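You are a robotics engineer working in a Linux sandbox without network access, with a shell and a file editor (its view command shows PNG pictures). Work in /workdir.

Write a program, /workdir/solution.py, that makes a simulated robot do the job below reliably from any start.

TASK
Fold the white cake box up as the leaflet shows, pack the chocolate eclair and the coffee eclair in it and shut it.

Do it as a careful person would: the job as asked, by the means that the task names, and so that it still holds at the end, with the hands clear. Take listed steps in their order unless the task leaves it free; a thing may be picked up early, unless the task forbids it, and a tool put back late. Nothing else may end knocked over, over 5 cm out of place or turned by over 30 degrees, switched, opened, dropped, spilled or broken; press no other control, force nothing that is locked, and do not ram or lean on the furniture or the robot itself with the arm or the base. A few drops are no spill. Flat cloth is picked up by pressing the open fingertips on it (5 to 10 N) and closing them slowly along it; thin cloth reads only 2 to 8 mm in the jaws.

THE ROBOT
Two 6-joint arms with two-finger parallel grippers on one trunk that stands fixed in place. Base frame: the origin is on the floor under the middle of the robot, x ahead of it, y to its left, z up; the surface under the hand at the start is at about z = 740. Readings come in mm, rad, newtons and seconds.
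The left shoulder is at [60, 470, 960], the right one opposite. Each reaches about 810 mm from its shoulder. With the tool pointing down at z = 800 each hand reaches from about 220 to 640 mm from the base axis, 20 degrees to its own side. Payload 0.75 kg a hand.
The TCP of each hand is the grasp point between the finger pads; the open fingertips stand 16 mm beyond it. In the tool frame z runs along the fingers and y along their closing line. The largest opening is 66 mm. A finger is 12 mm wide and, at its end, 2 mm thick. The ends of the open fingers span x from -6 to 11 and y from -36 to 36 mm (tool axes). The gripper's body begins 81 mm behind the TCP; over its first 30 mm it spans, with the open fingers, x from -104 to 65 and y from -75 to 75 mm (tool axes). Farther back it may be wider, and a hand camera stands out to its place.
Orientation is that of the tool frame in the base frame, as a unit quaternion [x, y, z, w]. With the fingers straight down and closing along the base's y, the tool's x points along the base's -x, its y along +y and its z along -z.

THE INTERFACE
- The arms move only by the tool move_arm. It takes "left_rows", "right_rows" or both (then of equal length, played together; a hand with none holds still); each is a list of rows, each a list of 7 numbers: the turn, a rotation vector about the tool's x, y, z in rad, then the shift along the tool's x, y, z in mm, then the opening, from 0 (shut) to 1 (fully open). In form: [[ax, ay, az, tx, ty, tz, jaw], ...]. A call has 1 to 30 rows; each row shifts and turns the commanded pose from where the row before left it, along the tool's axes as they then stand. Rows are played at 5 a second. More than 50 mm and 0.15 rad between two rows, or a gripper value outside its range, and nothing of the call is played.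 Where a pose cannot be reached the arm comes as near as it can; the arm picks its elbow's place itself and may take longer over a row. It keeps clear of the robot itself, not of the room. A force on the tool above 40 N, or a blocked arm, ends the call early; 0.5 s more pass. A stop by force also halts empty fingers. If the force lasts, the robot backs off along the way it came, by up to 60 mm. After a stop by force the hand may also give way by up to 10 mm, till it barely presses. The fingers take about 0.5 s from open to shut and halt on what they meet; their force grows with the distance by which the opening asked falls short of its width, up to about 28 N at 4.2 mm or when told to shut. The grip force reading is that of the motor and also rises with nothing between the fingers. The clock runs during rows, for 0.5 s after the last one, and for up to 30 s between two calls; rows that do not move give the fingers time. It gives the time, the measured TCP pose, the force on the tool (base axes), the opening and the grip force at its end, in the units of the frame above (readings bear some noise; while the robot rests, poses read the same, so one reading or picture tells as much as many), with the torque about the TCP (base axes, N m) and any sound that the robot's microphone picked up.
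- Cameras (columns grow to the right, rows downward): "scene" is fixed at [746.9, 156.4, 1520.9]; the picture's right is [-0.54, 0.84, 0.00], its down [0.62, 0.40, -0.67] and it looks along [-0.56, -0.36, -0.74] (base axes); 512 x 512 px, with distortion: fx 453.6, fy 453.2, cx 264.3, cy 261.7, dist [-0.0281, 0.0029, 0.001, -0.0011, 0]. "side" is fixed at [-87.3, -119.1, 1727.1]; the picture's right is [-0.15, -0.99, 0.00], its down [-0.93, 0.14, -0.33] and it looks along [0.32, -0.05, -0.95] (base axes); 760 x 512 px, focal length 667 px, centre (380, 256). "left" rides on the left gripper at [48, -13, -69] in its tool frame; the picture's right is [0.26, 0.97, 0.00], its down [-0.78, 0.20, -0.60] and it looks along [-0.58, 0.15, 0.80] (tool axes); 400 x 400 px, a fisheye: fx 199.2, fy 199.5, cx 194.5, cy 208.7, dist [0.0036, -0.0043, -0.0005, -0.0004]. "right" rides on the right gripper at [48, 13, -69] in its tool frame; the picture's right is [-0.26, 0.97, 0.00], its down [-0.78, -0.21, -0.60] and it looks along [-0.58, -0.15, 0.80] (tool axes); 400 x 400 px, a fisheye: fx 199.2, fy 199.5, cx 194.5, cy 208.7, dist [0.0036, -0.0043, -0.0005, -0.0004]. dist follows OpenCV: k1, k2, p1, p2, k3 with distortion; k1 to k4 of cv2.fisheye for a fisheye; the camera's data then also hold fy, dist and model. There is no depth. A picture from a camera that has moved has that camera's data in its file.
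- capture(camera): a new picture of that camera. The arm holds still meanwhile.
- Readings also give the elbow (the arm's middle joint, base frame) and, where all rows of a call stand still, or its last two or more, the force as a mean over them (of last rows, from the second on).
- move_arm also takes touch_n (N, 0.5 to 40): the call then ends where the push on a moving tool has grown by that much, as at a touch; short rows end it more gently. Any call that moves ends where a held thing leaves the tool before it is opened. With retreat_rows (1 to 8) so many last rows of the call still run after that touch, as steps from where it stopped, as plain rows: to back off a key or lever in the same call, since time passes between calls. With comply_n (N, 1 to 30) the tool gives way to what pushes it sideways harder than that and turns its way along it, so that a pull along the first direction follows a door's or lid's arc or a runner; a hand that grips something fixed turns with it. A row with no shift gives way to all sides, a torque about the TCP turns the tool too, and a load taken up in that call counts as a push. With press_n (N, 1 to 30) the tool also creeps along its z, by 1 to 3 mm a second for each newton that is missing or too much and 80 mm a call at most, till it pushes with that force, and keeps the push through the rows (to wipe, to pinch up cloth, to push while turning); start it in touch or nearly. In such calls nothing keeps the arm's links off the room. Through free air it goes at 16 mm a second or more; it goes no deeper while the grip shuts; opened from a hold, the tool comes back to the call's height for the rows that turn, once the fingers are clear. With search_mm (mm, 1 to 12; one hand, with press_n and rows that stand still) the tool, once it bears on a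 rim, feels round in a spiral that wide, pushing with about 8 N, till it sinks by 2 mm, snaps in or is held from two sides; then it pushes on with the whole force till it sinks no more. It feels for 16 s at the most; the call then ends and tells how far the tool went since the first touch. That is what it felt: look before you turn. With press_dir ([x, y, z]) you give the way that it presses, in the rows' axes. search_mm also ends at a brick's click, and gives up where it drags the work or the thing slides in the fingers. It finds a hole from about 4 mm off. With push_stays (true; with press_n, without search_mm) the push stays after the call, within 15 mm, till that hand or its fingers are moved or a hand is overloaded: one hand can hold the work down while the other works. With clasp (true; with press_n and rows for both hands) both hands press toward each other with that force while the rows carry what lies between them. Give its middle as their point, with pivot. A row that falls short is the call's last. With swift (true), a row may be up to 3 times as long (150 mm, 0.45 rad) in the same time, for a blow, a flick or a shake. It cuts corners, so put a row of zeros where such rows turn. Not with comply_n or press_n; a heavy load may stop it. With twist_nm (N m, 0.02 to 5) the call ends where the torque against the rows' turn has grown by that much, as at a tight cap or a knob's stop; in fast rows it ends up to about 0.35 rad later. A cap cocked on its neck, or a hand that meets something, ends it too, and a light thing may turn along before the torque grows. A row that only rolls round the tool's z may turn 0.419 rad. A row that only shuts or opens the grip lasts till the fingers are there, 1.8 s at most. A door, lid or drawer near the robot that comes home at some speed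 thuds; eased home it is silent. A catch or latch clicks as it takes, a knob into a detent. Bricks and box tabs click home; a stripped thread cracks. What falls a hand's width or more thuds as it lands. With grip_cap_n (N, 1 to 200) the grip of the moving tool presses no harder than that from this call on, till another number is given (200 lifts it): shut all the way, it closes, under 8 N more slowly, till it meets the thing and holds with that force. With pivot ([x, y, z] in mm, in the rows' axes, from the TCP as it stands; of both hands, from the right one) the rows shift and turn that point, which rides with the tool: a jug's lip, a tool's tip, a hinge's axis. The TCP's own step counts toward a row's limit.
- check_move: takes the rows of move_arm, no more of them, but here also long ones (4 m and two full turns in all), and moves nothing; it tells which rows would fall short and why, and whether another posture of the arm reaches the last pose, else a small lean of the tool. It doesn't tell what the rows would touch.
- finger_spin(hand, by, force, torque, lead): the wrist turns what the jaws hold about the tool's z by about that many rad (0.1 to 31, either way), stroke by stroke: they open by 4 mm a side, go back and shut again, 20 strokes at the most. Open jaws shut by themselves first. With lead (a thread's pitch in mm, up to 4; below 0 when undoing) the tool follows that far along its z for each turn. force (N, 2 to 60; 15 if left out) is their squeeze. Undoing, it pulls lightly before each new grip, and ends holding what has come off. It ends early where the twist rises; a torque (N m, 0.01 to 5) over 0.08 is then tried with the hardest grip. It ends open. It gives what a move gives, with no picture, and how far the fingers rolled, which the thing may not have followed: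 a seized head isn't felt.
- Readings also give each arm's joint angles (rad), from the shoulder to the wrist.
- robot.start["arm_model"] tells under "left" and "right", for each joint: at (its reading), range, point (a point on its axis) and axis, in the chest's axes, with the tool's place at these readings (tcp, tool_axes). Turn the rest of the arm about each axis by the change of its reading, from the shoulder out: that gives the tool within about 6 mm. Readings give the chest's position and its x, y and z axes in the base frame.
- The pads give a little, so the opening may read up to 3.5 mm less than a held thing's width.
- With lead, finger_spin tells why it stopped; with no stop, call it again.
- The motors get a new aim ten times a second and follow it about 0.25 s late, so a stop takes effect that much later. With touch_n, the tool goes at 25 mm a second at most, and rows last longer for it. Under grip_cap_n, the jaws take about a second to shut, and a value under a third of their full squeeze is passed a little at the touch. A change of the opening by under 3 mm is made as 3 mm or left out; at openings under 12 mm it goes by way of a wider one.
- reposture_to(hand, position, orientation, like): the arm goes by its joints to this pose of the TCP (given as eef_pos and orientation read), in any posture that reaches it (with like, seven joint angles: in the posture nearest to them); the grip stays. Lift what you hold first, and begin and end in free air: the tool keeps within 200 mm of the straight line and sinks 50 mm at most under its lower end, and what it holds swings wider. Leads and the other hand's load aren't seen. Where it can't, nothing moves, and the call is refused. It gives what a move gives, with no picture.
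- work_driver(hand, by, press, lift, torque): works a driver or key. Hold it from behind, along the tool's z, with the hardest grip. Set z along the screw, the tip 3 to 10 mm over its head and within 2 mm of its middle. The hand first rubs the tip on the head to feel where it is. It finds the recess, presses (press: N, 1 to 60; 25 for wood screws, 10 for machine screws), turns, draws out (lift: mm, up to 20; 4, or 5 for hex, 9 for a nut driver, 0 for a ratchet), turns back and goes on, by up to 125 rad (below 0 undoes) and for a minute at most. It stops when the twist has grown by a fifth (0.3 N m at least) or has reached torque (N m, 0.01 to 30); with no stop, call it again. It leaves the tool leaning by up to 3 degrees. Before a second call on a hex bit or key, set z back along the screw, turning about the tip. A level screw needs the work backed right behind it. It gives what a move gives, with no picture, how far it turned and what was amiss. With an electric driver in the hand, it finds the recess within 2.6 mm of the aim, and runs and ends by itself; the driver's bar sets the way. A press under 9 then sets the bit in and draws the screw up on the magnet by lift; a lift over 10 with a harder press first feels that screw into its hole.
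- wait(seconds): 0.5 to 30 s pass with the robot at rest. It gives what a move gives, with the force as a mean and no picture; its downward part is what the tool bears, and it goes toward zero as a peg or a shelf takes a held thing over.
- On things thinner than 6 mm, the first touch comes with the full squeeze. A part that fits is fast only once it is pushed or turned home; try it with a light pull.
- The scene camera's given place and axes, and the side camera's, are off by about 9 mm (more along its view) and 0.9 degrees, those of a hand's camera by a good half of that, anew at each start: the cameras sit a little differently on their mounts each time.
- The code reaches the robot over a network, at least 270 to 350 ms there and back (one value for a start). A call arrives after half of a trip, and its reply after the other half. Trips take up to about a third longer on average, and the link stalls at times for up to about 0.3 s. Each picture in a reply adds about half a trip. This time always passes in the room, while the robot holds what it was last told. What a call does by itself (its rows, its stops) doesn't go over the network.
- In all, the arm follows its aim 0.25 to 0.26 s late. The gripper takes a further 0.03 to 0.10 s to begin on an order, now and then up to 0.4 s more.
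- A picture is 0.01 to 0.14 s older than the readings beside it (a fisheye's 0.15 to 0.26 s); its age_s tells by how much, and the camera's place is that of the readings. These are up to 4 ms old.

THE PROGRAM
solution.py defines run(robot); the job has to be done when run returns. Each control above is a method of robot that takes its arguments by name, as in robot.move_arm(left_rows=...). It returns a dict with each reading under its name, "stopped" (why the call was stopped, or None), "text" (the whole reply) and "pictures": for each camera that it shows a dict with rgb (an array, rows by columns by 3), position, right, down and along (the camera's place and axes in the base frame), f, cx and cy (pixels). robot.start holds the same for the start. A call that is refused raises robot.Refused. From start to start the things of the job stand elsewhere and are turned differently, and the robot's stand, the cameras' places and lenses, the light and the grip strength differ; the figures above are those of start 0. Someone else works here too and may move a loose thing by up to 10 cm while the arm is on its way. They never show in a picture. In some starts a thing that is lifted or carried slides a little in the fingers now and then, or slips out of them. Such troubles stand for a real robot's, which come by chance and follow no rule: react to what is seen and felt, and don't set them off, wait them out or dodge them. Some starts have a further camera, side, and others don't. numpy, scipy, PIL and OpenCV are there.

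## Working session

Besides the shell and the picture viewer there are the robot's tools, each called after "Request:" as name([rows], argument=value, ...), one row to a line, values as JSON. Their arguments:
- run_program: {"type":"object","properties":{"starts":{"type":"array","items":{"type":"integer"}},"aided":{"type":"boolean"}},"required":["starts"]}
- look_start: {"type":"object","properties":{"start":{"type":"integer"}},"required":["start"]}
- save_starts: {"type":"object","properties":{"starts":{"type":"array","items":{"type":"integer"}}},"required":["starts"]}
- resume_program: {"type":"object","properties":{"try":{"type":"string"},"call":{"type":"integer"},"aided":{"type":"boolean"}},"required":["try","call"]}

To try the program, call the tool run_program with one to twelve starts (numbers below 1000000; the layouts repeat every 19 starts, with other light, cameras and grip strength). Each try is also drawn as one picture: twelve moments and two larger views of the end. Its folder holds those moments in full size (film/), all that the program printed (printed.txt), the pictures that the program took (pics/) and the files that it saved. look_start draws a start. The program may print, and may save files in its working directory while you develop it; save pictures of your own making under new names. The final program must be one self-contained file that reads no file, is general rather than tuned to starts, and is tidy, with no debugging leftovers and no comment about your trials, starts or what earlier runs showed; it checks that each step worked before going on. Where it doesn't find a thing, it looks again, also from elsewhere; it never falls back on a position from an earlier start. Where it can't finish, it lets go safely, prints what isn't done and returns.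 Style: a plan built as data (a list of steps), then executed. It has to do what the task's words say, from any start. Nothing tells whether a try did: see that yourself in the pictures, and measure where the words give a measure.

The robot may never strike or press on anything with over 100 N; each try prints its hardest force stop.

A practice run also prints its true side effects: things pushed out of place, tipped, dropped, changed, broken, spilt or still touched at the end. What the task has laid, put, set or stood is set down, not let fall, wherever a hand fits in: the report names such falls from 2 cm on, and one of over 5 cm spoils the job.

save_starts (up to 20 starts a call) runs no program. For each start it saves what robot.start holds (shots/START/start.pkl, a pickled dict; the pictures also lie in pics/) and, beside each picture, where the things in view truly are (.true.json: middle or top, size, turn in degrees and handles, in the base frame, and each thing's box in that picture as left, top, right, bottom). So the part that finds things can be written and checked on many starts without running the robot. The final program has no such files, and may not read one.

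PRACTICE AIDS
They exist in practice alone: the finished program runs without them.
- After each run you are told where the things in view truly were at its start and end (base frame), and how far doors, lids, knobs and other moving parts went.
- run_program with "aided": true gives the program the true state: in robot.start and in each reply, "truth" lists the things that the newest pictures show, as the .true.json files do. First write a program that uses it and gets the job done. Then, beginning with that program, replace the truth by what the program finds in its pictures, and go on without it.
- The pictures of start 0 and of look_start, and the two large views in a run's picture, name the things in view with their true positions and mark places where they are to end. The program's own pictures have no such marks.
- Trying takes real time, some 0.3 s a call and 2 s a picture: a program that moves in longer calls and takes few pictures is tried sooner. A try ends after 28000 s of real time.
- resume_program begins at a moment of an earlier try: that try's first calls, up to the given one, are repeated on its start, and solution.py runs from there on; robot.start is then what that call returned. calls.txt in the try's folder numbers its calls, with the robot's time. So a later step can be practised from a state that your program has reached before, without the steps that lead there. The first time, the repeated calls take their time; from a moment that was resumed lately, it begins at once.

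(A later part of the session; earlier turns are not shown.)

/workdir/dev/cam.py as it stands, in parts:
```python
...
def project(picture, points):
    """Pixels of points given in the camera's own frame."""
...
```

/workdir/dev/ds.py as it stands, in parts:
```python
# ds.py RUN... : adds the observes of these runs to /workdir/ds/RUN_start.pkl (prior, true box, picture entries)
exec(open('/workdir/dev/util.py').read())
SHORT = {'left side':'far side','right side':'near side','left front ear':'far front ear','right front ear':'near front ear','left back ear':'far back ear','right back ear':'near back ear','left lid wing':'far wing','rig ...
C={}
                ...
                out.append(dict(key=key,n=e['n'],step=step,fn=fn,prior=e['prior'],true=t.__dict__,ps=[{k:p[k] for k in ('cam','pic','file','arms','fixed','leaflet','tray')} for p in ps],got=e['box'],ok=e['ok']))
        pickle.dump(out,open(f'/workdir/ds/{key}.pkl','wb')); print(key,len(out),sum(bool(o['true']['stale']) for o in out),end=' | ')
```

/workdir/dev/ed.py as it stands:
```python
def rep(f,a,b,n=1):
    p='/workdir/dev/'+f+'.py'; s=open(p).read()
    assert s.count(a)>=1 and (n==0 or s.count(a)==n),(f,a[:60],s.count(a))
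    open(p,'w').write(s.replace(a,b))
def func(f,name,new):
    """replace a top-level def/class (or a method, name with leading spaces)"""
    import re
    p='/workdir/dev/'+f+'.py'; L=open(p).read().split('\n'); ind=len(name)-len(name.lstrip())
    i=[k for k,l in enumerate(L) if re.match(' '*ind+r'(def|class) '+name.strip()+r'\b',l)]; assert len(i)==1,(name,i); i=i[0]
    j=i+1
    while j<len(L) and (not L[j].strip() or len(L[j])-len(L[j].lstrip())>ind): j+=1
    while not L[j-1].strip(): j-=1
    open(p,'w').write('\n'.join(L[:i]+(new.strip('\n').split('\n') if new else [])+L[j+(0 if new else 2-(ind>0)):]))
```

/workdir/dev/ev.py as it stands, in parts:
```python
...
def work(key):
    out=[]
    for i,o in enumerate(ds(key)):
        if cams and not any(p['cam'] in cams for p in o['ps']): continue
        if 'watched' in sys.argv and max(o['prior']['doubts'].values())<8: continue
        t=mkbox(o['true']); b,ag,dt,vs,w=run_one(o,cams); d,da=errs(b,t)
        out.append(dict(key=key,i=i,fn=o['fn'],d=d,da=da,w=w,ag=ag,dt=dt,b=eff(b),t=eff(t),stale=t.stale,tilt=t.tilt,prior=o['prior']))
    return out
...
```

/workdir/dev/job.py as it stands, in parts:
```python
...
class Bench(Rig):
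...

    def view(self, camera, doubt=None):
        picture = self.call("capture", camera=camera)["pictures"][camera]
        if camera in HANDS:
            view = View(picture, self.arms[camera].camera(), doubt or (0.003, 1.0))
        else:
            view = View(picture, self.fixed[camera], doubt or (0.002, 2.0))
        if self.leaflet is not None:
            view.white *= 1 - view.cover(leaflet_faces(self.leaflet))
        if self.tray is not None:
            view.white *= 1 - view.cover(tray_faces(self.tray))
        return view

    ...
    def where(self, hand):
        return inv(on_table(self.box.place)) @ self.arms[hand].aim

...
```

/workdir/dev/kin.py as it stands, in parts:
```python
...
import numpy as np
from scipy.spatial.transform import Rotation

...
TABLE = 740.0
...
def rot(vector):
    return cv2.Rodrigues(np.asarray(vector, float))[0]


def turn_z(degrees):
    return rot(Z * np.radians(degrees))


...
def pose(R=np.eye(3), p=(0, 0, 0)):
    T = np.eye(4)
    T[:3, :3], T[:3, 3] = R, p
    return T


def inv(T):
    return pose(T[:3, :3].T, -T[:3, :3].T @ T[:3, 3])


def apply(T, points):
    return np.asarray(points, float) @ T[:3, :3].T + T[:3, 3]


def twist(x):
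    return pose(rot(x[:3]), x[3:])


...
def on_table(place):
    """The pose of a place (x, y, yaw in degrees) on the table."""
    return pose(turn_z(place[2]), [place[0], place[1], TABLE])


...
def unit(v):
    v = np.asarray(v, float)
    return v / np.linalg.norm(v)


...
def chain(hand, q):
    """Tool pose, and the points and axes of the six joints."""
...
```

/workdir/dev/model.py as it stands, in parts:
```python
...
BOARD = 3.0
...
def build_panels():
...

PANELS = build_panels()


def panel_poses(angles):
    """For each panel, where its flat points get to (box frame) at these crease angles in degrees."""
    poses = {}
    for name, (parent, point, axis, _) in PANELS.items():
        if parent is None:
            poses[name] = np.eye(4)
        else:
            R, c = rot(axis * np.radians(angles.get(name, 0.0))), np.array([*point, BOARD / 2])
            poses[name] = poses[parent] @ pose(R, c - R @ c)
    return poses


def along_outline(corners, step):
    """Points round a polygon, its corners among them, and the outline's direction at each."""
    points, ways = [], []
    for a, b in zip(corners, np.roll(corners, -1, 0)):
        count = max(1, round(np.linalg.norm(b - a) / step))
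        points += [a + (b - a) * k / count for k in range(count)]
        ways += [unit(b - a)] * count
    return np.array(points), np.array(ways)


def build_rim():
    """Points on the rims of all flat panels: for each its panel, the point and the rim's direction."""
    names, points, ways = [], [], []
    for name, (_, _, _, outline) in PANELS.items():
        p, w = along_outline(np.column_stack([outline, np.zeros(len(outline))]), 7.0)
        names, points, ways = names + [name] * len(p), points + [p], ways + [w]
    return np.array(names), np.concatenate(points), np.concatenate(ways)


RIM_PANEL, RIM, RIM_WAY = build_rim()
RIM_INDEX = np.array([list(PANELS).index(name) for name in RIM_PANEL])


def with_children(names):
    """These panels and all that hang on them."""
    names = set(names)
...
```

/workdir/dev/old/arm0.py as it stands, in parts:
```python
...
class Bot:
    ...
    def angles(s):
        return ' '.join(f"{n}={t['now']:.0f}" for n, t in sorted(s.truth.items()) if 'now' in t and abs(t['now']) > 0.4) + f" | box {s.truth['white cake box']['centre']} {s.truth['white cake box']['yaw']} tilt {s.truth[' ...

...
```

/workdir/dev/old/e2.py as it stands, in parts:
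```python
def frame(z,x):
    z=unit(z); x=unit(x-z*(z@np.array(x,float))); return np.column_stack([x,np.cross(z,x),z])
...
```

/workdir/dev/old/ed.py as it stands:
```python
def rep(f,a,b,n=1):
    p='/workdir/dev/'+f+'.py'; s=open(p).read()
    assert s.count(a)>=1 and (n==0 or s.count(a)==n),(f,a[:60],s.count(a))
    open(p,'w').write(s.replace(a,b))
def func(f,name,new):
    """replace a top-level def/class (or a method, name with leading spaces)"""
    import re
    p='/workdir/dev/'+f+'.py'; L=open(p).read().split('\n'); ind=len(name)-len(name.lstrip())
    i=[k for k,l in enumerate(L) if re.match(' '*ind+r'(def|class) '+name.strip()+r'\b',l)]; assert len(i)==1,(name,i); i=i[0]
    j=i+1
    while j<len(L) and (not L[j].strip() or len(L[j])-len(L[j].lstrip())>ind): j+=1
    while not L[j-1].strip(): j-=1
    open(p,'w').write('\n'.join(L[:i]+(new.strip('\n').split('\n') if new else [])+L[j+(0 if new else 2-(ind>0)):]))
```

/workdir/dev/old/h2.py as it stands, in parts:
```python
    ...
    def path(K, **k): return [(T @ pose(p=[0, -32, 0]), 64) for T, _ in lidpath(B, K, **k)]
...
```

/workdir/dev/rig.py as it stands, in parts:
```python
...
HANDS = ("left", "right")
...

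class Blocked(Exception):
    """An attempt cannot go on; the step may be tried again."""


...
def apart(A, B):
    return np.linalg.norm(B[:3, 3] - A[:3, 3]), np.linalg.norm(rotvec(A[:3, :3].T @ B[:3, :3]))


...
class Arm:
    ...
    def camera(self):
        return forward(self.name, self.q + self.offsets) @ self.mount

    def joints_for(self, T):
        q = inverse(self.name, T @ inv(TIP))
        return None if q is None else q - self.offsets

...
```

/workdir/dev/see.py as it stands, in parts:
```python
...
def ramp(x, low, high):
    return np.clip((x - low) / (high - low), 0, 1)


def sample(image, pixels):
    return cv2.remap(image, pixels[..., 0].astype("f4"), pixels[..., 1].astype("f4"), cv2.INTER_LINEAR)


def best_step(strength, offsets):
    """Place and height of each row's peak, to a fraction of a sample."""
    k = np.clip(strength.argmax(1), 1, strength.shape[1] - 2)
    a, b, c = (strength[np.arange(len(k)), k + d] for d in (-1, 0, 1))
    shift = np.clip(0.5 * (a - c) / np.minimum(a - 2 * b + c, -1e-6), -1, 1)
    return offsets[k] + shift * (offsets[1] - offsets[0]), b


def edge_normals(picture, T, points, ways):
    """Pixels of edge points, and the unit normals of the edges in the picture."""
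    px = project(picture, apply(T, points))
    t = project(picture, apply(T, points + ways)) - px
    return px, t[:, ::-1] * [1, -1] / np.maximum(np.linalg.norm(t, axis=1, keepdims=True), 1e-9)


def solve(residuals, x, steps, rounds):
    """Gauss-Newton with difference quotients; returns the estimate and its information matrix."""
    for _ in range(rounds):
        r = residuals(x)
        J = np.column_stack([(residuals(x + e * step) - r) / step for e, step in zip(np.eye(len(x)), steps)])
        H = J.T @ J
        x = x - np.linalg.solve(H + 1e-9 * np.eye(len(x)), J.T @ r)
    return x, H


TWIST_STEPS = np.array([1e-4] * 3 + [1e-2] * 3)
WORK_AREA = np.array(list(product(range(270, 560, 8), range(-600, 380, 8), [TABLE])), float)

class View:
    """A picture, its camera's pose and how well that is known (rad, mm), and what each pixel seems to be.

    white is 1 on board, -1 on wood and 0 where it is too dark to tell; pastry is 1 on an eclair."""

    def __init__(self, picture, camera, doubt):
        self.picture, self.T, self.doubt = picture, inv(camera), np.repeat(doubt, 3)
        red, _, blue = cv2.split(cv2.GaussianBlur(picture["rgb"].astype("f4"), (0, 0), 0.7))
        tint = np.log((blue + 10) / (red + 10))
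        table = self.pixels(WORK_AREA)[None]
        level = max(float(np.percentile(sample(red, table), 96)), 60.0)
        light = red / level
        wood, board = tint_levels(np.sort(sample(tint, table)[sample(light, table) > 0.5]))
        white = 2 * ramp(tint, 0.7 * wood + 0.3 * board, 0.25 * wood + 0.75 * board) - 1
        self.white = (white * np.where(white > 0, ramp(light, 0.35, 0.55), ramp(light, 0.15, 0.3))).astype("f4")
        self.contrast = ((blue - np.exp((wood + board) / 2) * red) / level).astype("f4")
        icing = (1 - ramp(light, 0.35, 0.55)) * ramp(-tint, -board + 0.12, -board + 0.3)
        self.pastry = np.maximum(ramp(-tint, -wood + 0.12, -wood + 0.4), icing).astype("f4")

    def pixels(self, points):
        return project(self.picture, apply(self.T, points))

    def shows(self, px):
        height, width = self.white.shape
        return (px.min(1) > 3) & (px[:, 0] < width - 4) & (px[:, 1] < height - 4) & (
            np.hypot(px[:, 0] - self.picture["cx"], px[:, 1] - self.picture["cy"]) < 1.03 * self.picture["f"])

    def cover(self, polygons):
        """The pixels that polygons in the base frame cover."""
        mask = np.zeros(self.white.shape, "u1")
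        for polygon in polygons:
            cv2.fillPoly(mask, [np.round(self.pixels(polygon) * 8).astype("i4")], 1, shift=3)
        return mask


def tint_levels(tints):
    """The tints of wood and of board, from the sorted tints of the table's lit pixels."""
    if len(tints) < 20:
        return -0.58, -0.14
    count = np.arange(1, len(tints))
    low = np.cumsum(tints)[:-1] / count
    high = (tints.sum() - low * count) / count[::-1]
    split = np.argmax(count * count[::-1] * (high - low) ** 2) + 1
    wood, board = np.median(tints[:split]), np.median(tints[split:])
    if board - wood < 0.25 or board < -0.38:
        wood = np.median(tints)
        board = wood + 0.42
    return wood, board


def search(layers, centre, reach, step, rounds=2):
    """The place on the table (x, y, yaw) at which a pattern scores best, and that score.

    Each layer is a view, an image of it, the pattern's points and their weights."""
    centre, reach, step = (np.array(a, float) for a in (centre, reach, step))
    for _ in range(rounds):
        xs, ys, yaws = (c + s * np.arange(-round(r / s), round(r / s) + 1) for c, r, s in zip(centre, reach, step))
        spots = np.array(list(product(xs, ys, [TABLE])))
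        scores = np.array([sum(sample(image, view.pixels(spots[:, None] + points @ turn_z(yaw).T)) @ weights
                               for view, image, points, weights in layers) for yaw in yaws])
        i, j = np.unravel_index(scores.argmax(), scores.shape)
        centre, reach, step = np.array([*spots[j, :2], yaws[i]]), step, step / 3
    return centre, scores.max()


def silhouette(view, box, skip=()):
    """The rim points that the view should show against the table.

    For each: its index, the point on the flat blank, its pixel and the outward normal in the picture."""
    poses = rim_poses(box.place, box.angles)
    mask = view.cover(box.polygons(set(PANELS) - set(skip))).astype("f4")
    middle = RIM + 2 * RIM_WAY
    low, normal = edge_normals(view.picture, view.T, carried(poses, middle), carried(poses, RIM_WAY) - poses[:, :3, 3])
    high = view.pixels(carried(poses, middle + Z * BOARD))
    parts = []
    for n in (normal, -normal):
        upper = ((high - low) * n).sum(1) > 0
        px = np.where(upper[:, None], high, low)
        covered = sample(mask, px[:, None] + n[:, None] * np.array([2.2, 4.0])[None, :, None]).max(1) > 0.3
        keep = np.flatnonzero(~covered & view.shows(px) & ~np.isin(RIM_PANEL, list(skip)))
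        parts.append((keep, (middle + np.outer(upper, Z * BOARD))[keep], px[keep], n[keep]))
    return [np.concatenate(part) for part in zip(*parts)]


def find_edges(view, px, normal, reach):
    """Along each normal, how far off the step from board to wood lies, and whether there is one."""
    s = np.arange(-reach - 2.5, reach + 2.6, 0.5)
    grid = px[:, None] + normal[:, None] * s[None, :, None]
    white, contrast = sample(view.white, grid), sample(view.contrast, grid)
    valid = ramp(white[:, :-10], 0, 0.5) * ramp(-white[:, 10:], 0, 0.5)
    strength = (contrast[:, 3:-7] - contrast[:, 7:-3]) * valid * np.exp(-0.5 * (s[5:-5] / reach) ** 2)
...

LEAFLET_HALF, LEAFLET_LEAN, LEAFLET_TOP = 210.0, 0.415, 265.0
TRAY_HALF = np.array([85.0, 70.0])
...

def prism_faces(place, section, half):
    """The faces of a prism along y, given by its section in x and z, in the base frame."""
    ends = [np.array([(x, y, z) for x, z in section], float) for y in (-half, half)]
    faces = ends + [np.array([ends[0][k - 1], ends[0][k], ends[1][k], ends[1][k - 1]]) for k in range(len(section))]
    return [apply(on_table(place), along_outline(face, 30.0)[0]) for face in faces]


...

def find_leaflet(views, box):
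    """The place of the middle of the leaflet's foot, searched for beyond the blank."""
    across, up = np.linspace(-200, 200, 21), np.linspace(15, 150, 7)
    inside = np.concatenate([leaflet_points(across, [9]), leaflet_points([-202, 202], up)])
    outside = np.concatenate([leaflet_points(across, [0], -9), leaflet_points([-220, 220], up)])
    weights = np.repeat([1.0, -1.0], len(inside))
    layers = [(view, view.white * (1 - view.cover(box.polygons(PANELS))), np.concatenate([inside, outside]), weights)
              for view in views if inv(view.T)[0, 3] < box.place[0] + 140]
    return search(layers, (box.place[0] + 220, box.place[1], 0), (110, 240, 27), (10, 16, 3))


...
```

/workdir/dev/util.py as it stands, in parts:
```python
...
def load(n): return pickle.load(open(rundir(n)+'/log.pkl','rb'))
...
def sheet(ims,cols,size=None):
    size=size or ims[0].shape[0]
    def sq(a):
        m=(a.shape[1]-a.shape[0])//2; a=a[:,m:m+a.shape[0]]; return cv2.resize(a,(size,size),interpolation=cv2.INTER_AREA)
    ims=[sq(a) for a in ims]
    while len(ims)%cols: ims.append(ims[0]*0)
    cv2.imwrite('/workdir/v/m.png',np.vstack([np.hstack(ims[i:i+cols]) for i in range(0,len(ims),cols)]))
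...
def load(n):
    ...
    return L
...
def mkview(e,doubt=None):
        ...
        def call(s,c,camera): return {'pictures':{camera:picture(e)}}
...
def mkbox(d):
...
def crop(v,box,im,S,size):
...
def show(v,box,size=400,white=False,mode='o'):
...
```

View /workdir/v/m.png

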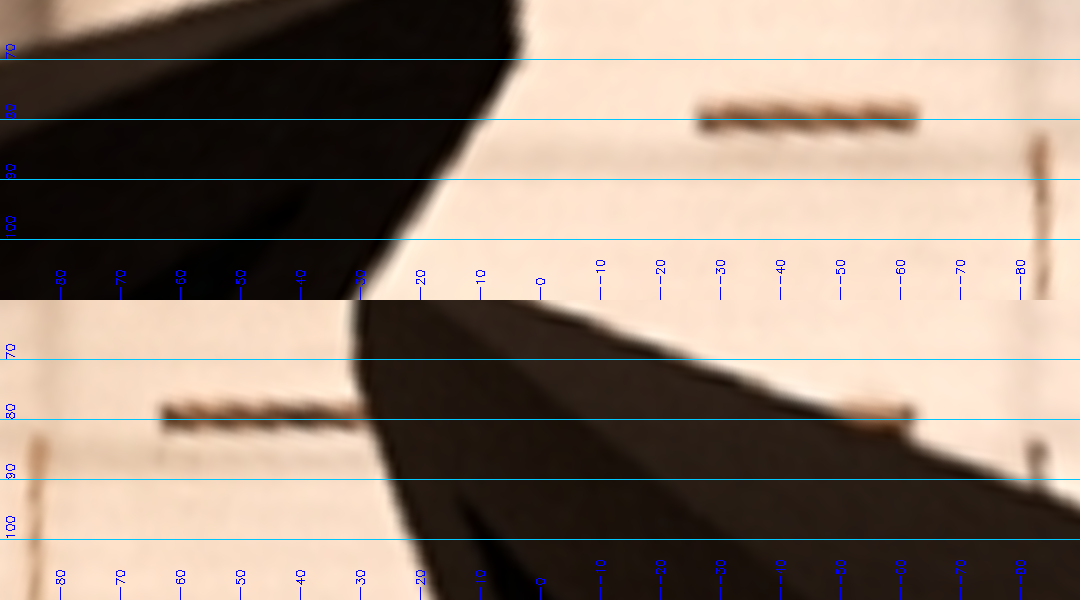

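```bash
cd /workdir/dev; python - <<'EOF'
s=open('model.py').read()
a=s.index('PANELS = build_panels()')
s=s[:a]+'''PANELS = build_panels()
NAMES = list(PANELS)
SLOT = np.array([(27, 77.7), (63, 77.7), (63, 81.8), (27, 81.8)])
PLAN_ORIGIN = np.array([140, 350])


def folds(angles):
    """Each panel's angle to its parent. The narrow top and the inner wall share one angle between them."""
    return np.array([angles.get("top", 0) / 2 if name in ("top", "inner") else angles.get(name, 0) for name in PANELS])


def panel_poses(angles):
    """For each panel, where its flat points get to (box frame) at these crease angles in degrees."""
    poses = {"base": np.eye(4)}
    for (name, (parent, point, axis, _)), fold in list(zip(PANELS.items(), folds(angles)))[1:]:
        R, c = rot(axis * np.radians(fold)), np.array([*point, BOARD / 2])
        poses[name] = poses[parent] @ pose(R, c - R @ c)
    return poses


def with_children(names):
    """These panels and all that hang on them."""
    names = set(names)
    for name, (parent, *_) in PANELS.items():
        if parent in names:
            names.add(name)
    return names


def along_outline(corners, step):
    """Evenly spaced points round a polygon, and the outline's direction at each."""
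    points, ways = [], []
    for a, b in zip(corners, np.roll(corners, -1, 0)):
        count = max(1, round(np.linalg.norm(b - a) / step))
        points += [a + (b - a) * (k + 0.5) / count for k in range(count)]
        ways += [unit(b - a)] * count
    return np.array(points), np.array(ways)


def draw_plan():
    """The flat blank as a map of panel numbers, one cell to a millimetre."""
    plan = np.full((560, 280), -1, "i1")
    for number, (*_, outline) in enumerate(PANELS.values()):
        cv2.fillPoly(plan, [np.round((outline + PLAN_ORIGIN) * 8).astype("i4")], number, shift=3)
    return plan


PLAN = draw_plan()


def panel_at(points):
    u, v = np.moveaxis(np.clip(np.round(points[..., :2] + PLAN_ORIGIN), 0, [279, 559]).astype(int), -1, 0)
    return PLAN[v, u]


Rim = namedtuple("Rim", "panel face point way out crease")


def build_rim():
    """Points round both faces (1 inner, -1 outer) of all flat panels, with the directions along and out of them.

    crease is the number of the panel that hinges at a point, and 0 on a cut edge."""
    outlines = [(number, panel[3]) for number, panel in enumerate(PANELS.values())] + [(0, SLOT), (0, SLOT - [90, 0])]
    parts = []
    for (number, outline), face in product(outlines, (1, -1)):
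        points, ways = along_outline(np.column_stack([outline, np.full(len(outline), BOARD * (face > 0))]), 7.0)
        beside = panel_at(points + 1.6 * np.cross(Z, ways))
        crease = np.where((beside >= 0) & (beside != number), np.maximum(beside, number), 0)
        parts.append((np.full(len(points), number), np.full(len(points), face), points, ways, np.cross(Z, ways), crease))
    return Rim(*map(np.concatenate, zip(*parts)))


RIM = build_rim()


def turned(poses, vectors):
    return np.einsum("nij,nj->ni", poses[:, :3, :3], vectors)


def carried(poses, points):
    return turned(poses, points) + poses[:, :3, 3]


def placed_panels(place, angles):
    """The poses of all panels in the base frame."""
    return on_table(place) @ np.array(list(panel_poses(angles).values()))


class Box:
    """The box as it is believed to be: its place on the table, and its creases' angles with their doubts."""

    def __init__(self, place):
        self.place = np.array(place, float)
        self.angles = {name: 0.0 for name in PANELS if name not in ("base", "inner")}
        self.doubts = dict.fromkeys(self.angles, 0.0)

    def expect(self, name, angle, doubt):
        self.angles[name], self.doubts[name] = float(angle), doubt

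    def rim(self):
        return carried(placed_panels(self.place, self.angles)[RIM.panel], RIM.point)
'''
open('model.py','w').write(s)

s=open('see.py').read()
a=s.index('def edge_normals'); b=s.index('def solve'); s=s[:a]+s[b:]
a=s.index('class View:'); b=s.index('def tint_levels')
s=s[:a]+'''class View:
    """A picture, its camera's pose and how well that is known (rad, mm), and what each pixel seems to be.

    white is 1 on board and -1 on wood; grain is the direction of the edge at a pixel, as the cosine and sine of
    twice its angle; clear is 0 where something else is known to be."""

    def __init__(self, picture, camera, doubt):
        self.picture, self.T, self.doubt = picture, inv(camera), np.repeat(doubt, 3)
        self.rgb = cv2.GaussianBlur(picture["rgb"].astype("f4"), (0, 0), 0.7)
        red, _, blue = cv2.split(self.rgb)
        tint = np.log((blue + 10) / (red + 10))
        table = self.pixels(WORK_AREA)[None]
        level = max(float(np.percentile(sample(red, table), 96)), 60.0)
        light = red / level
        wood, board = tint_levels(np.sort(sample(tint, table)[sample(light, table) > 0.5]))
        white = 2 * ramp(tint, 0.7 * wood + 0.3 * board, 0.25 * wood + 0.75 * board) - 1
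        self.white = (white * np.where(white > 0, ramp(light, 0.35, 0.55), ramp(light, 0.15, 0.3))).astype("f4")
        icing = (1 - ramp(light, 0.35, 0.55)) * ramp(-tint, -board + 0.12, -board + 0.3)
        self.pastry = np.maximum(ramp(-tint, -wood + 0.12, -wood + 0.4), icing).astype("f4")
        dx, dy = (cv2.Sobel(np.log(self.rgb + 12), -1, *order, scale=1 / 8) for order in ((1, 0), (0, 1)))
        xx, yy, xy = (cv2.GaussianBlur((a * b).mean(2), (0, 0), 1.0) for a, b in ((dx, dx), (dy, dy), (dx, dy)))
        self.grain = np.dstack([xx - yy, 2 * xy]) / (xx + yy + PAR['eps'] ** 2)[..., None]
        self.clear = np.ones_like(red)

    def pixels(self, points):
        return project(self.picture, apply(self.T, points))

    def scale(self, points):
        """Pixels to a millimetre at these points."""
        return self.picture["f"] / np.linalg.norm(apply(self.T, points), axis=-1)

    def shows(self, px):
        height, width = self.clear.shape
        return (px.min(1) > 3) & (px[:, 0] < width - 4) & (px[:, 1] < height - 4) & (
            np.hypot(px[:, 0] - self.picture["cx"], px[:, 1] - self.picture["cy"]) < 1.03 * self.picture["f"])

    def outside(self, bodies):
        """The pixels that no body covers; each is convex and given by points in the base frame."""
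        mask = np.ones_like(self.clear)
        for body in bodies:
            ahead = body[apply(self.T, body)[:, 2] > 5]
            if len(ahead) > 2:
                cv2.fillConvexPoly(mask, cv2.convexHull(np.round(self.pixels(ahead)).astype("i4")), 0)
        return mask


'''+s[b:]
a=s.index('def search('); b=s.index('LEAFLET_HALF, LEAFLET_LEAN')
s=s[:a]+'''def search(layers, centre, reach, step, rounds=2):
    """The place on the table (x, y, yaw) at which a pattern scores best, and that score.

    Each layer is a view, an image of it, the pattern's points, and their weights as a function of the yaw."""
    centre, reach, step = (np.array(a, float) for a in (centre, reach, step))
    for _ in range(rounds):
        xs, ys, yaws = (c + s * np.arange(-round(r / s), round(r / s) + 1) for c, r, s in zip(centre, reach, step))
        spots = np.array(list(product(xs, ys, [TABLE])))
        scores = np.array([sum(sample(image, view.pixels(spots[:, None] + points @ turn_z(yaw).T)).reshape(len(spots), -1)
                               @ weights(yaw) for view, image, points, weights in layers) for yaw in yaws])
        i, j = np.unravel_index(scores.argmax(), scores.shape)
        centre, reach, step = np.array([*spots[j, :2], yaws[i]]), step * 2 / 3, step / 3
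    return centre, scores.max()


def normals(view, points, ways):
    """The unit normals in the picture of edges that run through these points in these directions."""
    t = view.pixels(points + ways) - view.pixels(points)
    return t[:, ::-1] * [1, -1] / np.maximum(np.linalg.norm(t, axis=1, keepdims=True), 1e-9)


Edges = namedtuple("Edges", "panel flat point way px normal cut")


def edges_seen(view, box, skip=()):
    """The box's edges that the view should show. Those marked cut are darker on the side their normal points to."""
    poses = placed_panels(box.place, box.angles)
    back = np.linalg.inv(poses)[:, :3]
    eyes = back @ inv(view.T)[:, 3]
    sight = eyes[RIM.panel] - RIM.point
    sight /= np.linalg.norm(sight, axis=1, keepdims=True)
    fold, facing, bared = folds(box.angles)[RIM.crease], sight[:, 2] * RIM.face > 0, (sight * RIM.out).sum(1) > 0.25
    flat = RIM.point - RIM.out * (RIM.face * BOARD / 2 * np.tan(np.radians(np.minimum(fold, 90)) / 2))[:, None]
    points = carried(poses[RIM.panel], flat)
    cut = (RIM.crease == 0) & (bared | (poses[RIM.panel, 2, 2] * RIM.face > 0.6))
    wanted = np.where(facing, (RIM.crease == 0) | (fold > 30), cut & bared & (points[:, 2] > TABLE + 8))
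    wanted &= (np.abs((sight * RIM.way).sum(1)) < 0.95) & ~np.isin(NAMES, list(skip))[RIM.panel]
    panel, flat, points, cut, ways = (a[wanted] for a in (RIM.panel, flat, points, cut, RIM.way * RIM.face[:, None]))
    local = points @ back[..., :3].transpose(0, 2, 1) + back[:, None, :, 3]
    t = (local[..., 2] - BOARD / 2) / (local[..., 2] - eyes[:, None, 2])
    numbers = np.arange(len(poses))[:, None]
    hidden = (t > 0) & (t < 1) & (panel_at(local + t[..., None] * (eyes[:, None] - local)) == numbers) & (numbers != panel)
    px, ways = view.pixels(points), turned(poses[panel], ways)
    keep = ~hidden.any(0) & view.shows(px) & (sample(view.clear, px[None])[0] > 0.5)
    return Edges(*(a[keep] for a in (panel, flat, points, ways, px, normals(view, points, ways), cut)))


def contrasts(view, edges, offsets, span):
    """For each edge point, the picture's contrast between offsets along its normal (pixels) so many entries apart."""
    grid = edges.px[:, None] + edges.normal[:, None] * offsets[..., None]
    along = (edges.normal[:, ::-1] * [1, -1] * view.scale(edges.point)[:, None])[:, None]
    profile = np.mean([sample(view.rgb, grid + along * d) for d in (-3, -1, 1, 3)], 0)
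    drop = (profile[:, :-span] - profile[:, span:]) / (profile.max(1, keepdims=True) + 25)
    return np.where(edges.cut[:, None], drop[..., 2], PAR['dullc'] * np.abs(drop).max(2)) * sample(view.clear, grid[:, span:])


def support(view, box, skip=(), slack=1.0):
    """How many edge points the view bears out within slack millimetres, and how many it should.

    Points that fall together in the picture share one count."""
    edges = edges_seen(view, box, skip)
    if not len(edges.px):
        return np.zeros(2)
    scale = view.scale(edges.point)
    found = contrasts(view, edges, np.outer(np.maximum(1.0, slack * scale), np.arange(-2, 3)), 2)
    found = (ramp(found, PAR['c0'], PAR['c1']) * [0.85, 1, 0.85]).max(1)
    near = np.maximum(2.5, 3.6 * scale)
    sharing = cKDTree(edges.px).query_ball_point(edges.px, near, return_length=True)
    return np.array([(found / sharing).sum(), (1 / sharing).sum()])


def box_pattern(view, box, skip, step):
    """A layer for the search: the box's edges, on the view's grain blurred to suit the search's step."""
    edges = edges_seen(view, box, skip)
    every = slice(None, None, 1 + len(edges.px) // 130)
    B = inv(on_table(box.place))
    points, ways = apply(B, edges.point[every]), edges.way[every] @ B[:3, :3].T

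    def weights(yaw):
        turn = on_table([*box.place[:2], yaw])
        x, y = normals(view, apply(turn, points), ways @ turn[:3, :3].T).T
        return np.column_stack([x * x - y * y, 2 * x * y]).ravel()

    blur = 0.45 * step * view.scale(on_table(box.place)[:3, 3])
    return view, cv2.GaussianBlur(view.grain * view.clear[..., None], (0, 0), blur), points, weights


def shift_box(views, box, reach, turn, skip=()):
    """Searches for the box around its believed place, so far (mm) and so much turned (degrees)."""
    step = float(np.clip(reach / 7, 5, 12))
    layers = [layer for layer in (box_pattern(view, box, skip, step) for view in views) if len(layer[2]) > 8]
    if layers:
        box.place = search(layers, box.place, (reach, reach, turn), (step, step, step / 3))[0]


def match_edges(view, box, skip, reach):
    """The edge points that the view shows within so many pixels, each moved to where it is seen."""
    edges = edges_seen(view, box, skip)
    if not len(edges.px):
        return edges
    s = np.arange(-reach - 1.5, reach + 1.6, 0.5)
    offset, contrast = best_step(contrasts(view, edges, s[None], 4) * np.exp(-0.5 * (s[2:-2] / reach) ** 2), s[2:-2])
    edges = edges._replace(px=edges.px + edges.normal * offset[:, None])
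    return Edges(*(a[contrast > PAR['floor']] for a in edges))


def fit_box(views, box, reaches, skip=(), play=(10.0, 10.0, 4.0)):
    """Fits the box's place and angles and the views' poses to the edges seen.

    Returns the information on the last view's twist."""
    names = [name for name, doubt in box.doubts.items() if doubt > 0 and name not in skip]
    first = 3 + len(names)
    start = np.r_[box.place, [box.angles[name] for name in names], np.zeros(6 * len(views))]
    spread = np.concatenate([play, [box.doubts[name] for name in names]] + [view.doubt for view in views])
    steps = np.r_[[1e-2] * first, np.tile(TWIST_STEPS, len(views))]
    seats, x = [view.T for view in views], start

    def misses(x):
        poses = placed_panels(x[:3], {**box.angles, **dict(zip(names, x[3:]))})
        return np.concatenate([((project(view.picture, apply(twist(turn) @ seat, carried(poses[e.panel], e.flat)))
                                 - e.px) * e.normal).sum(1)
                               for view, seat, turn, e in zip(views, seats, x[first:].reshape(-1, 6), matches)])

    for reach in reaches:
        matches = [match_edges(view, box, skip, reach) for view in views]
        trust = np.concatenate([np.where(edges.cut, 1.0, PAR['dull']) for edges in matches]) / max(1.0, reach / 3) * PAR['trust']
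        for _ in range(2):
            weight = trust / (1 + (misses(x) / max(0.8, reach / 3)) ** 2) ** PAR['pw']
            x, H = solve(lambda x: np.r_[misses(x) * weight, (x - start) / spread], x, steps, 1)
        box.place = x[:3]
        box.angles.update(zip(names, x[3:first]))
        for view, seat, turn in zip(views, seats, x[first:].reshape(-1, 6)):
            view.T = twist(turn) @ seat
    return H[-6:, -6:]


def scan_crease(views, box, name, expected, skip):
    """Sets a crease to the angle that the views bear out best."""
    doubt, (step, slack) = box.doubts[name], (1.5, 2.5) if name == "lid" else (3.0, 1.3)

    def merit(angle):
        box.angles[name] = angle
        found, wanted = sum(support(view, box, skip, slack) for view in views)
        return found - PAR['miss'] * wanted - PAR['prior'] * ((angle - expected) / doubt) ** 2

    box.angles[name] = max(np.arange(max(0.0, expected - 3 * doubt), expected + 3 * doubt, step), key=merit)


UNSURE = 8.0
PAR = dict(eps=0.03, c0=0.05, c1=0.16, dullc=0.8, floor=0.05, dull=0.5, trust=1.0, pw=1.0, miss=0.25, prior=1.5)


def track_box(views, box, reach):
    """Brings the belief about the box up to date; returns how many edge points are borne out, and of how many."""
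    unsure = [name for name, doubt in box.doubts.items() if doubt >= UNSURE]
    shift_box(views, box, reach, reach / 4, with_children(unsure))
    fit_box(views, box, (4, 2), with_children(unsure))
    for k, name in enumerate(unsure):
        scan_crease(views, box, name, box.angles[name], with_children(unsure[k + 1:]))
        fit_box(views, box, (4,), with_children(unsure[k + 1:]))
    fit_box(views, box, (4, 3, 2))
    return sum(support(view, box) for view in views)


'''+s[b:]
a=s.index('def prism_faces'); b=s.index('def find_leaflet')
s=s[:a]+'''def prism(section, half):
    """Points along the edges of a prism that runs along y, given by its section in x and z."""
    ring = np.concatenate([section, along_outline(np.array(section, float), 25.0)[0]])
    return np.array([(x, y, z) for y in np.linspace(-half, half, 11) for x, z in ring])


LEAFLET_BODY = prism([(-6, 0), (LEAFLET_LEAN * LEAFLET_TOP - 4, LEAFLET_TOP + 8), (200, 0)], LEAFLET_HALF + 8)
TRAY_BODY = prism([(-91, 0), (-91, 12), (91, 12), (91, 0)], 76)


'''+s[b:]
open('see.py','w').write(s)
s=open('kin.py').read().replace("from scipy.spatial.transform","from scipy.spatial import cKDTree\nfrom scipy.spatial.transform"); open('kin.py','w').write(s)
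EOF
python - <<'EOF'
exec(open('/workdir/dev/ed.py').read())
rep('rig','''    def joints_for(self, T):''','''    def bodies(self):
        """Convex point sets that together enclose the arm and its hand."""
        _, joints, _ = chain(self.name, self.q + self.offsets)
        elbow, wrist, tip = joints[2], joints[3], self.tip()
        links = [(joints[1], 62, elbow, 62), (elbow, 62, 0.7 * elbow + 0.3 * wrist, 56), (elbow, 42, wrist, 42)]
        links += [(apply(tip, a), radius, apply(tip, b), radius) for a, b, radius in HAND_RODS]
        fingers = [apply(tip, (FINGER + Y * self.width / 2) * [1, sign, 1]) for sign in (1, -1)]
        return fingers + [np.concatenate([a + BALL * r, b + BALL * s]) for a, r, b, s in links]

    def joints_for(self, T):''')
rep('rig','''

class Blocked(Exception):''','''# The hand's shape, from its fingertips: a finger from its inner face, and the rest as rods (two ends and a radius).
FINGER = np.array([(x * (8 + 0.36 * z), y * (7 + 0.4 * z) - 3, 2 - z) for z in range(0, 90, 8) for x in (-1, 1) for y in (0, 1)])
HAND_RODS = [((0, 0, -135), (0, 0, -215), 46), ((0, -55, -112), (0, 55, -112), 30), ((-85, 0, -120), (-40, 0, -130), 34),
             ((52, 0, -105), (40, 0, -115), 26)]
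BALL = np.array([unit(way) for way in product((-1, 0, 1), repeat=3) if any(way)])


class Blocked(Exception):''')
func('job','    view','''
    def view(self, camera, doubt=None):
        picture = self.call("capture", camera=camera)["pictures"][camera]
        if camera in HANDS:
            view = View(picture, self.arms[camera].camera(), doubt or (0.003, 1.0))
        else:
            view = View(picture, self.fixed[camera], doubt or (0.002, 2.0))
        view.clear = view.outside([body for hand, arm in self.arms.items()
                                   for body in arm.bodies()[:2 if hand == camera else None]])
        return view
''')
EOF
cat > h.py <<'EOF'
exec(open('/workdir/dev/util.py').read())
def ds(key): return pickle.load(open(f'/workdir/ds/{key}.pkl','rb'))
KEYS=sorted(os.path.basename(f)[:-4] for f in glob.glob('/workdir/ds/*.pkl'))
def views_of(o): return [mkview(p) for p in o['ps']]
def nbox(d):
    b=mkbox(d)
    if 'inner' in b.angles:
        if b.angles['inner']==0 and b.doubts['inner']==0 and 'stale' not in d: b.angles['top']/=.935
        b.angles['top']+=b.angles.pop('inner'); di=b.doubts.pop('inner')
        if di>=8: b.doubts['top']=3
    return b
def draw(v,box,size=480,S=3):
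    im=cv2.resize(v.picture['rgb'][:,:,::-1].copy(),None,fx=S,fy=S,interpolation=cv2.INTER_CUBIC)
    m=cv2.resize(v.clear,None,fx=S,fy=S)<.5; im[m,0]=np.minimum(255,im[m,0].astype(int)+70)
    e=edges_seen(v,box)
    lk=ramp(contrasts(v,e,np.outer(np.maximum(1,v.scale(e.point)),np.arange(-2,3)),2),PAR['c0'],PAR['c1']).max(1) if len(e.px) else []
    for q,n,b,l in zip(e.px,e.normal,e.cut,lk):
        p=((q+.5)*S-.5); c=(0,200,0) if l>.4 else (0,0,255)
        cv2.circle(im,tuple(p.round().astype(int)),2,c,-1)
    return crop(v,box,im,S,size)
AB={'far side':'fs','near side':'ns','far front ear':'ffe','near front ear':'nfe','far back ear':'fbe','near back ear':'nbe','far wing':'fw','near wing':'nw','front':'fr','top':'top','back':'bk','lid':'lid','flap':'fl'}
def errs(b,t): return b.place-t.place,{n:b.angles[n]-t.angles[n] for n in b.angles}
def run_one(o,cams=None):
    vs=[mkview(p) for p in o['ps'] if not cams or p['cam'] in cams]; b=nbox(o['prior'])
    watch=[n for n,d in b.doubts.items() if d>=8]
    t0=time.process_time(); ag=track_box(vs,b,20.0); return b,tuple(int(x) for x in ag),time.process_time()-t0,vs,watch
def cases(lst,cams=('left','right','scene'),size=380,cols=4,true=False):
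    ims=[]
    for key,i in lst:
        o=ds(key)[i]; t=nbox(o['true']); b,ag,dt,vs,w=run_one(o,cams)
        ims+=[draw(v,t if true else b,size*2) for v in vs]
        print(key,i,ag,f'{dt:.1f}s',' '.join(f"{AB[n]}:{b.angles[n]:.0f}/{t.angles[n]:.0f}" for n in b.angles if abs(b.angles[n]-t.angles[n])>3))
    sheet(ims,cols,size)
EOF
sed -i "s/mkbox(o\['true'\])/nbox(o['true'])/; s/b=eff(b),t=eff(t)/b=b.angles,t=t.angles/" ev.py
cat > /tmp/a.py <<'EOF'
exec(open('/workdir/dev/h.py').read())
cases([('71.4',12),('71.4',26),('71.8',15),('71.5',39),('70.12',32),('70.2',60)],size=460)
EOF
python /tmp/a.py
```

```text
71.4 12 (258, 297) 0.4s 
71.4 26 (268, 313) 0.5s 
71.8 15 (287, 325) 0.3s 
71.5 39 (252, 392) 0.6s fr:8/1 top:61/74
70.12 32 (213, 243) 0.5s 
70.2 60 (320, 371) 0.2s 
```

View /workdir/v/m.png

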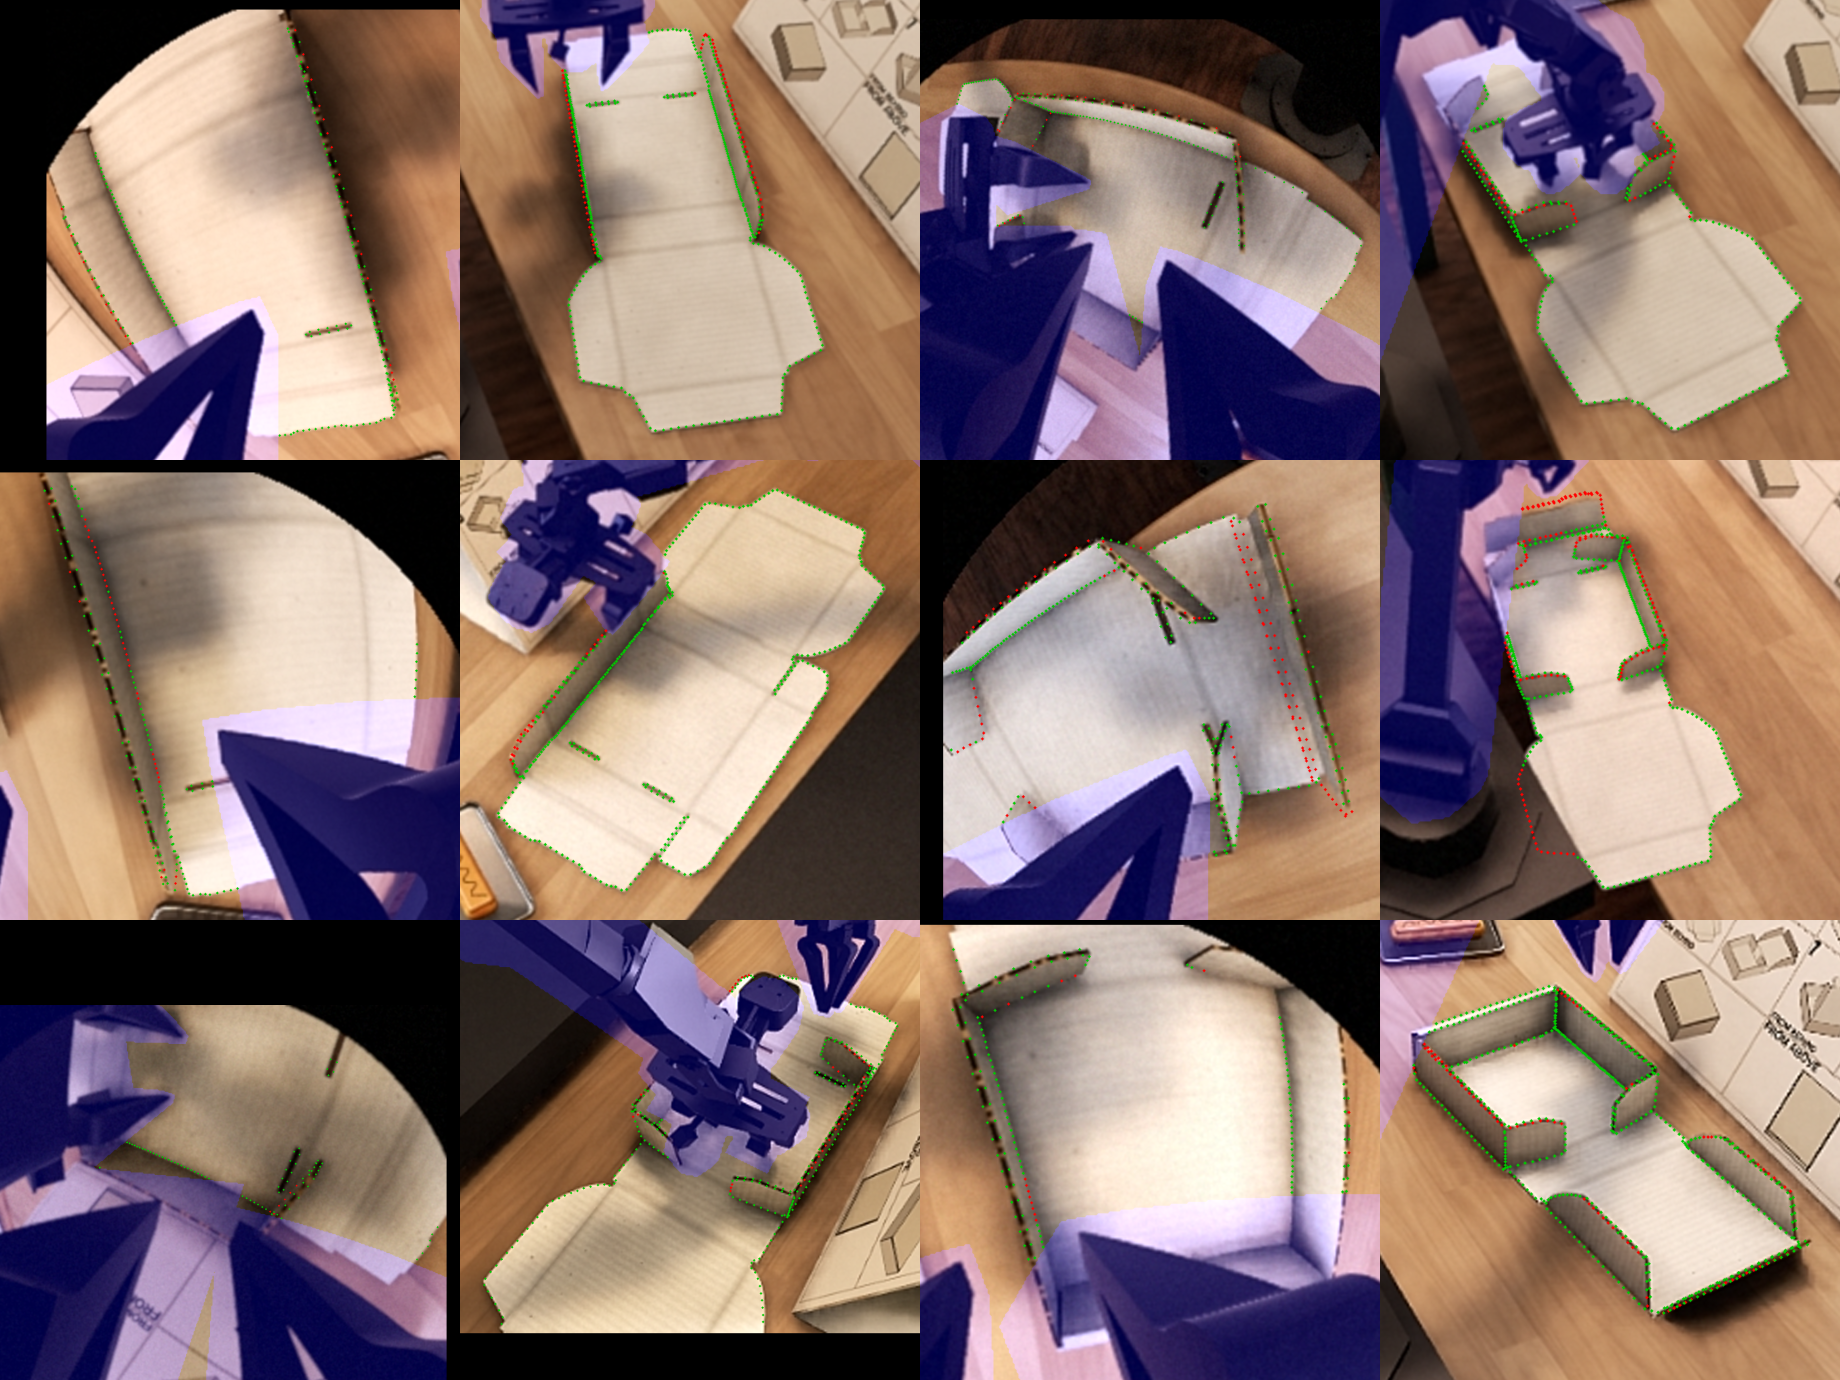

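```bash
cd /workdir/dev; python - <<'EOF'
exec(open('/workdir/dev/ed.py').read())
rep('rig','''FINGER = np.array([(x * (8 + 0.36 * z), y * (7 + 0.4 * z) - 3, 2 - z) for z in range(0, 90, 8) for x in (-1, 1) for y in (0, 1)])''',
'''FINGER = np.array([(x, y, 2 - z) for z in range(0, 90, 8) for x in (-7 - 0.36 * z, 7 + 0.18 * z) for y in (-2, 4 + 0.36 * z)])''')
EOF
time python ev.py b noside watched
```

```text
place [ 1.   2.5  5.4 78.8] cpu 0.39 agree [20. 59. 66. 83.]
fs n88 m-0.7 p90=1.9 >6:0 | ns n78 m0.1 p90=1.4 >6:1 | ffe n16 m0.6 p90=0.7 >6:0 | nfe n16 m0.7 p90=0.9 >6:0 | fbe n16 m-0.6 p90=1.0 >6:0 | nbe n16 m-0.4 p90=0.8 >6:0 | fw n27 m-0.7 p90=2.9 >6:0 | nw n22 m-0.5 p90=1.7 >6:0 | fr n68 m2.8 p90=8.5 >6:24 | top n224 m-1.1 p90=9.3 >6:29 | bk n16 m0.4 p90=38.9 >6:5 | lid n16 m0.5 p90=92.4 >6:6 | fl n15 m-0.4 p90=1.3 >6:0 | 
70.12 64 roll_fron e79 (83, 408) fr:79/58 ; 70.12 120 shut_lid e72 (104, 318) bk:75/42 lid:90/-13 ; 70.12 124 shut_lid e6 (173, 403) bk:120/75 lid:85/-79 ; 70.12 127 recover e4 (294, 509) bk:15/70 lid:0/-81 ; 70.5 12 raise_wal e1 (239, 290) ns:76/83 ; 70.5 46 raise_fro e5 (173, 250) fr:20/29 ; 70.5 66 roll_fron e0 (148, 273) fr:106/52 ; 70.5 95 lift_lid e4 (163, 218) ; 70.5 104 shut_lid e4 (181, 283) lid:37/28 ; 70.5 107 shut_lid e4 (182, 280) bk:54/64 lid:50/37 ; 70.7 80 raise_bac e4 (68, 110) ; 70.7 85 shut_lid e6 (96, 135) bk:97/87 lid:82/88 ; 71.1 35 raise_wal e1 (143, 221) top:60/69 ; 71.1 36 raise_wal e0 (149, 222) fr:9/1 top:61/74 ; 71.1 37 raise_wal e0 (149, 225) fr:9/0 top:61/75 ; 71.1 38 raise_wal e1 (148, 225) fr:9/1 top:61/75 ; 71.1 39 raise_wal e1 (148, 224) fr:9/1 top:62/75 ; 71.1 40 raise_wal e1 (147, 224) top:65/75 ; 71.1 41 raise_wal e1 (146, 224) fr:9/0 top:62/75 ; 71.1 42 raise_wal e1 (148, 227) fr:9/0 top:62/75 ; 71.1 43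 raise_wal e1 (144, 223) fr:10/1 top:61/75 ; 71.10 34 raise_wal e1 (404, 553) top:63/72 ; 71.10 35 raise_wal e1 (398, 552) fr:9/1 top:62/74 ; 71.10 36 raise_wal e1 (399, 551) fr:9/0 top:61/75 ; 71.10 37 raise_wal e1 (400, 550) fr:7/0 top:64/75 ; 71.13 38 recover e5 (396, 476) ; 71.13 40 recover e6 (394, 470) ; 71.13 42 recover e5 (397, 472) ; 71.13 44 recover e5 (398, 476) ; 71.13 46 recover e5 (393, 467) ; 71.3 37 raise_wal e1 (366, 529) top:62/69 ; 71.3 38 raise_wal e0 (369, 528) top:66/74 ; 71.3 39 raise_wal e0 (367, 523) top:65/74 ; 71.3 40 raise_wal e0 (363, 518) fr:7/1 top:64/75 ; 71.4 6 raise_wal e5 (253, 306) ; 71.5 36 raise_wal e1 (265, 401) fr:7/1 top:62/72 ; 71.5 37 raise_wal e1 (268, 407) fr:8/0 top:62/74 ; 71.5 38 raise_wal e0 (262, 408) fr:8/0 top:61/74 ; 71.5 39 raise_wal e1 (264, 408) fr:8/1 top:61/74 ; 71.5 40 raise_wal e0 (264, 412) fr:8/1 top:62/74 ; 71.5 41 raise_wal e1 (267, 415) fr:7/1 top:63/74 ; 71.5 42 raise_wal e0 (260, 414) fr:8/0 top:61/74 ; 71.5 43 raise_wal e0 (250, 390) fr:7/1 ; 71.5 44 raise_wal e1 (270, 420) fr:9/1 top:61/74 ; 71.8 48 raise_wal e1 (266, 380) top:68/75 ; 71.8 49 raise_wal e1 (263, 381) top:68/75 ; 71.8 50 raise_wal e1 (273, 389) top:65/75 ; 71.8 51 raise_wal e2 (270, 387) top:64/75 ; 71.9 13 raise_wal e5 (298, 357) ; 73.4 17 roll_fron e29 (156, 368) fr:65/51 ; 
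real	2m10.344s
user	4m12.823s
sys	0m0.917s
```

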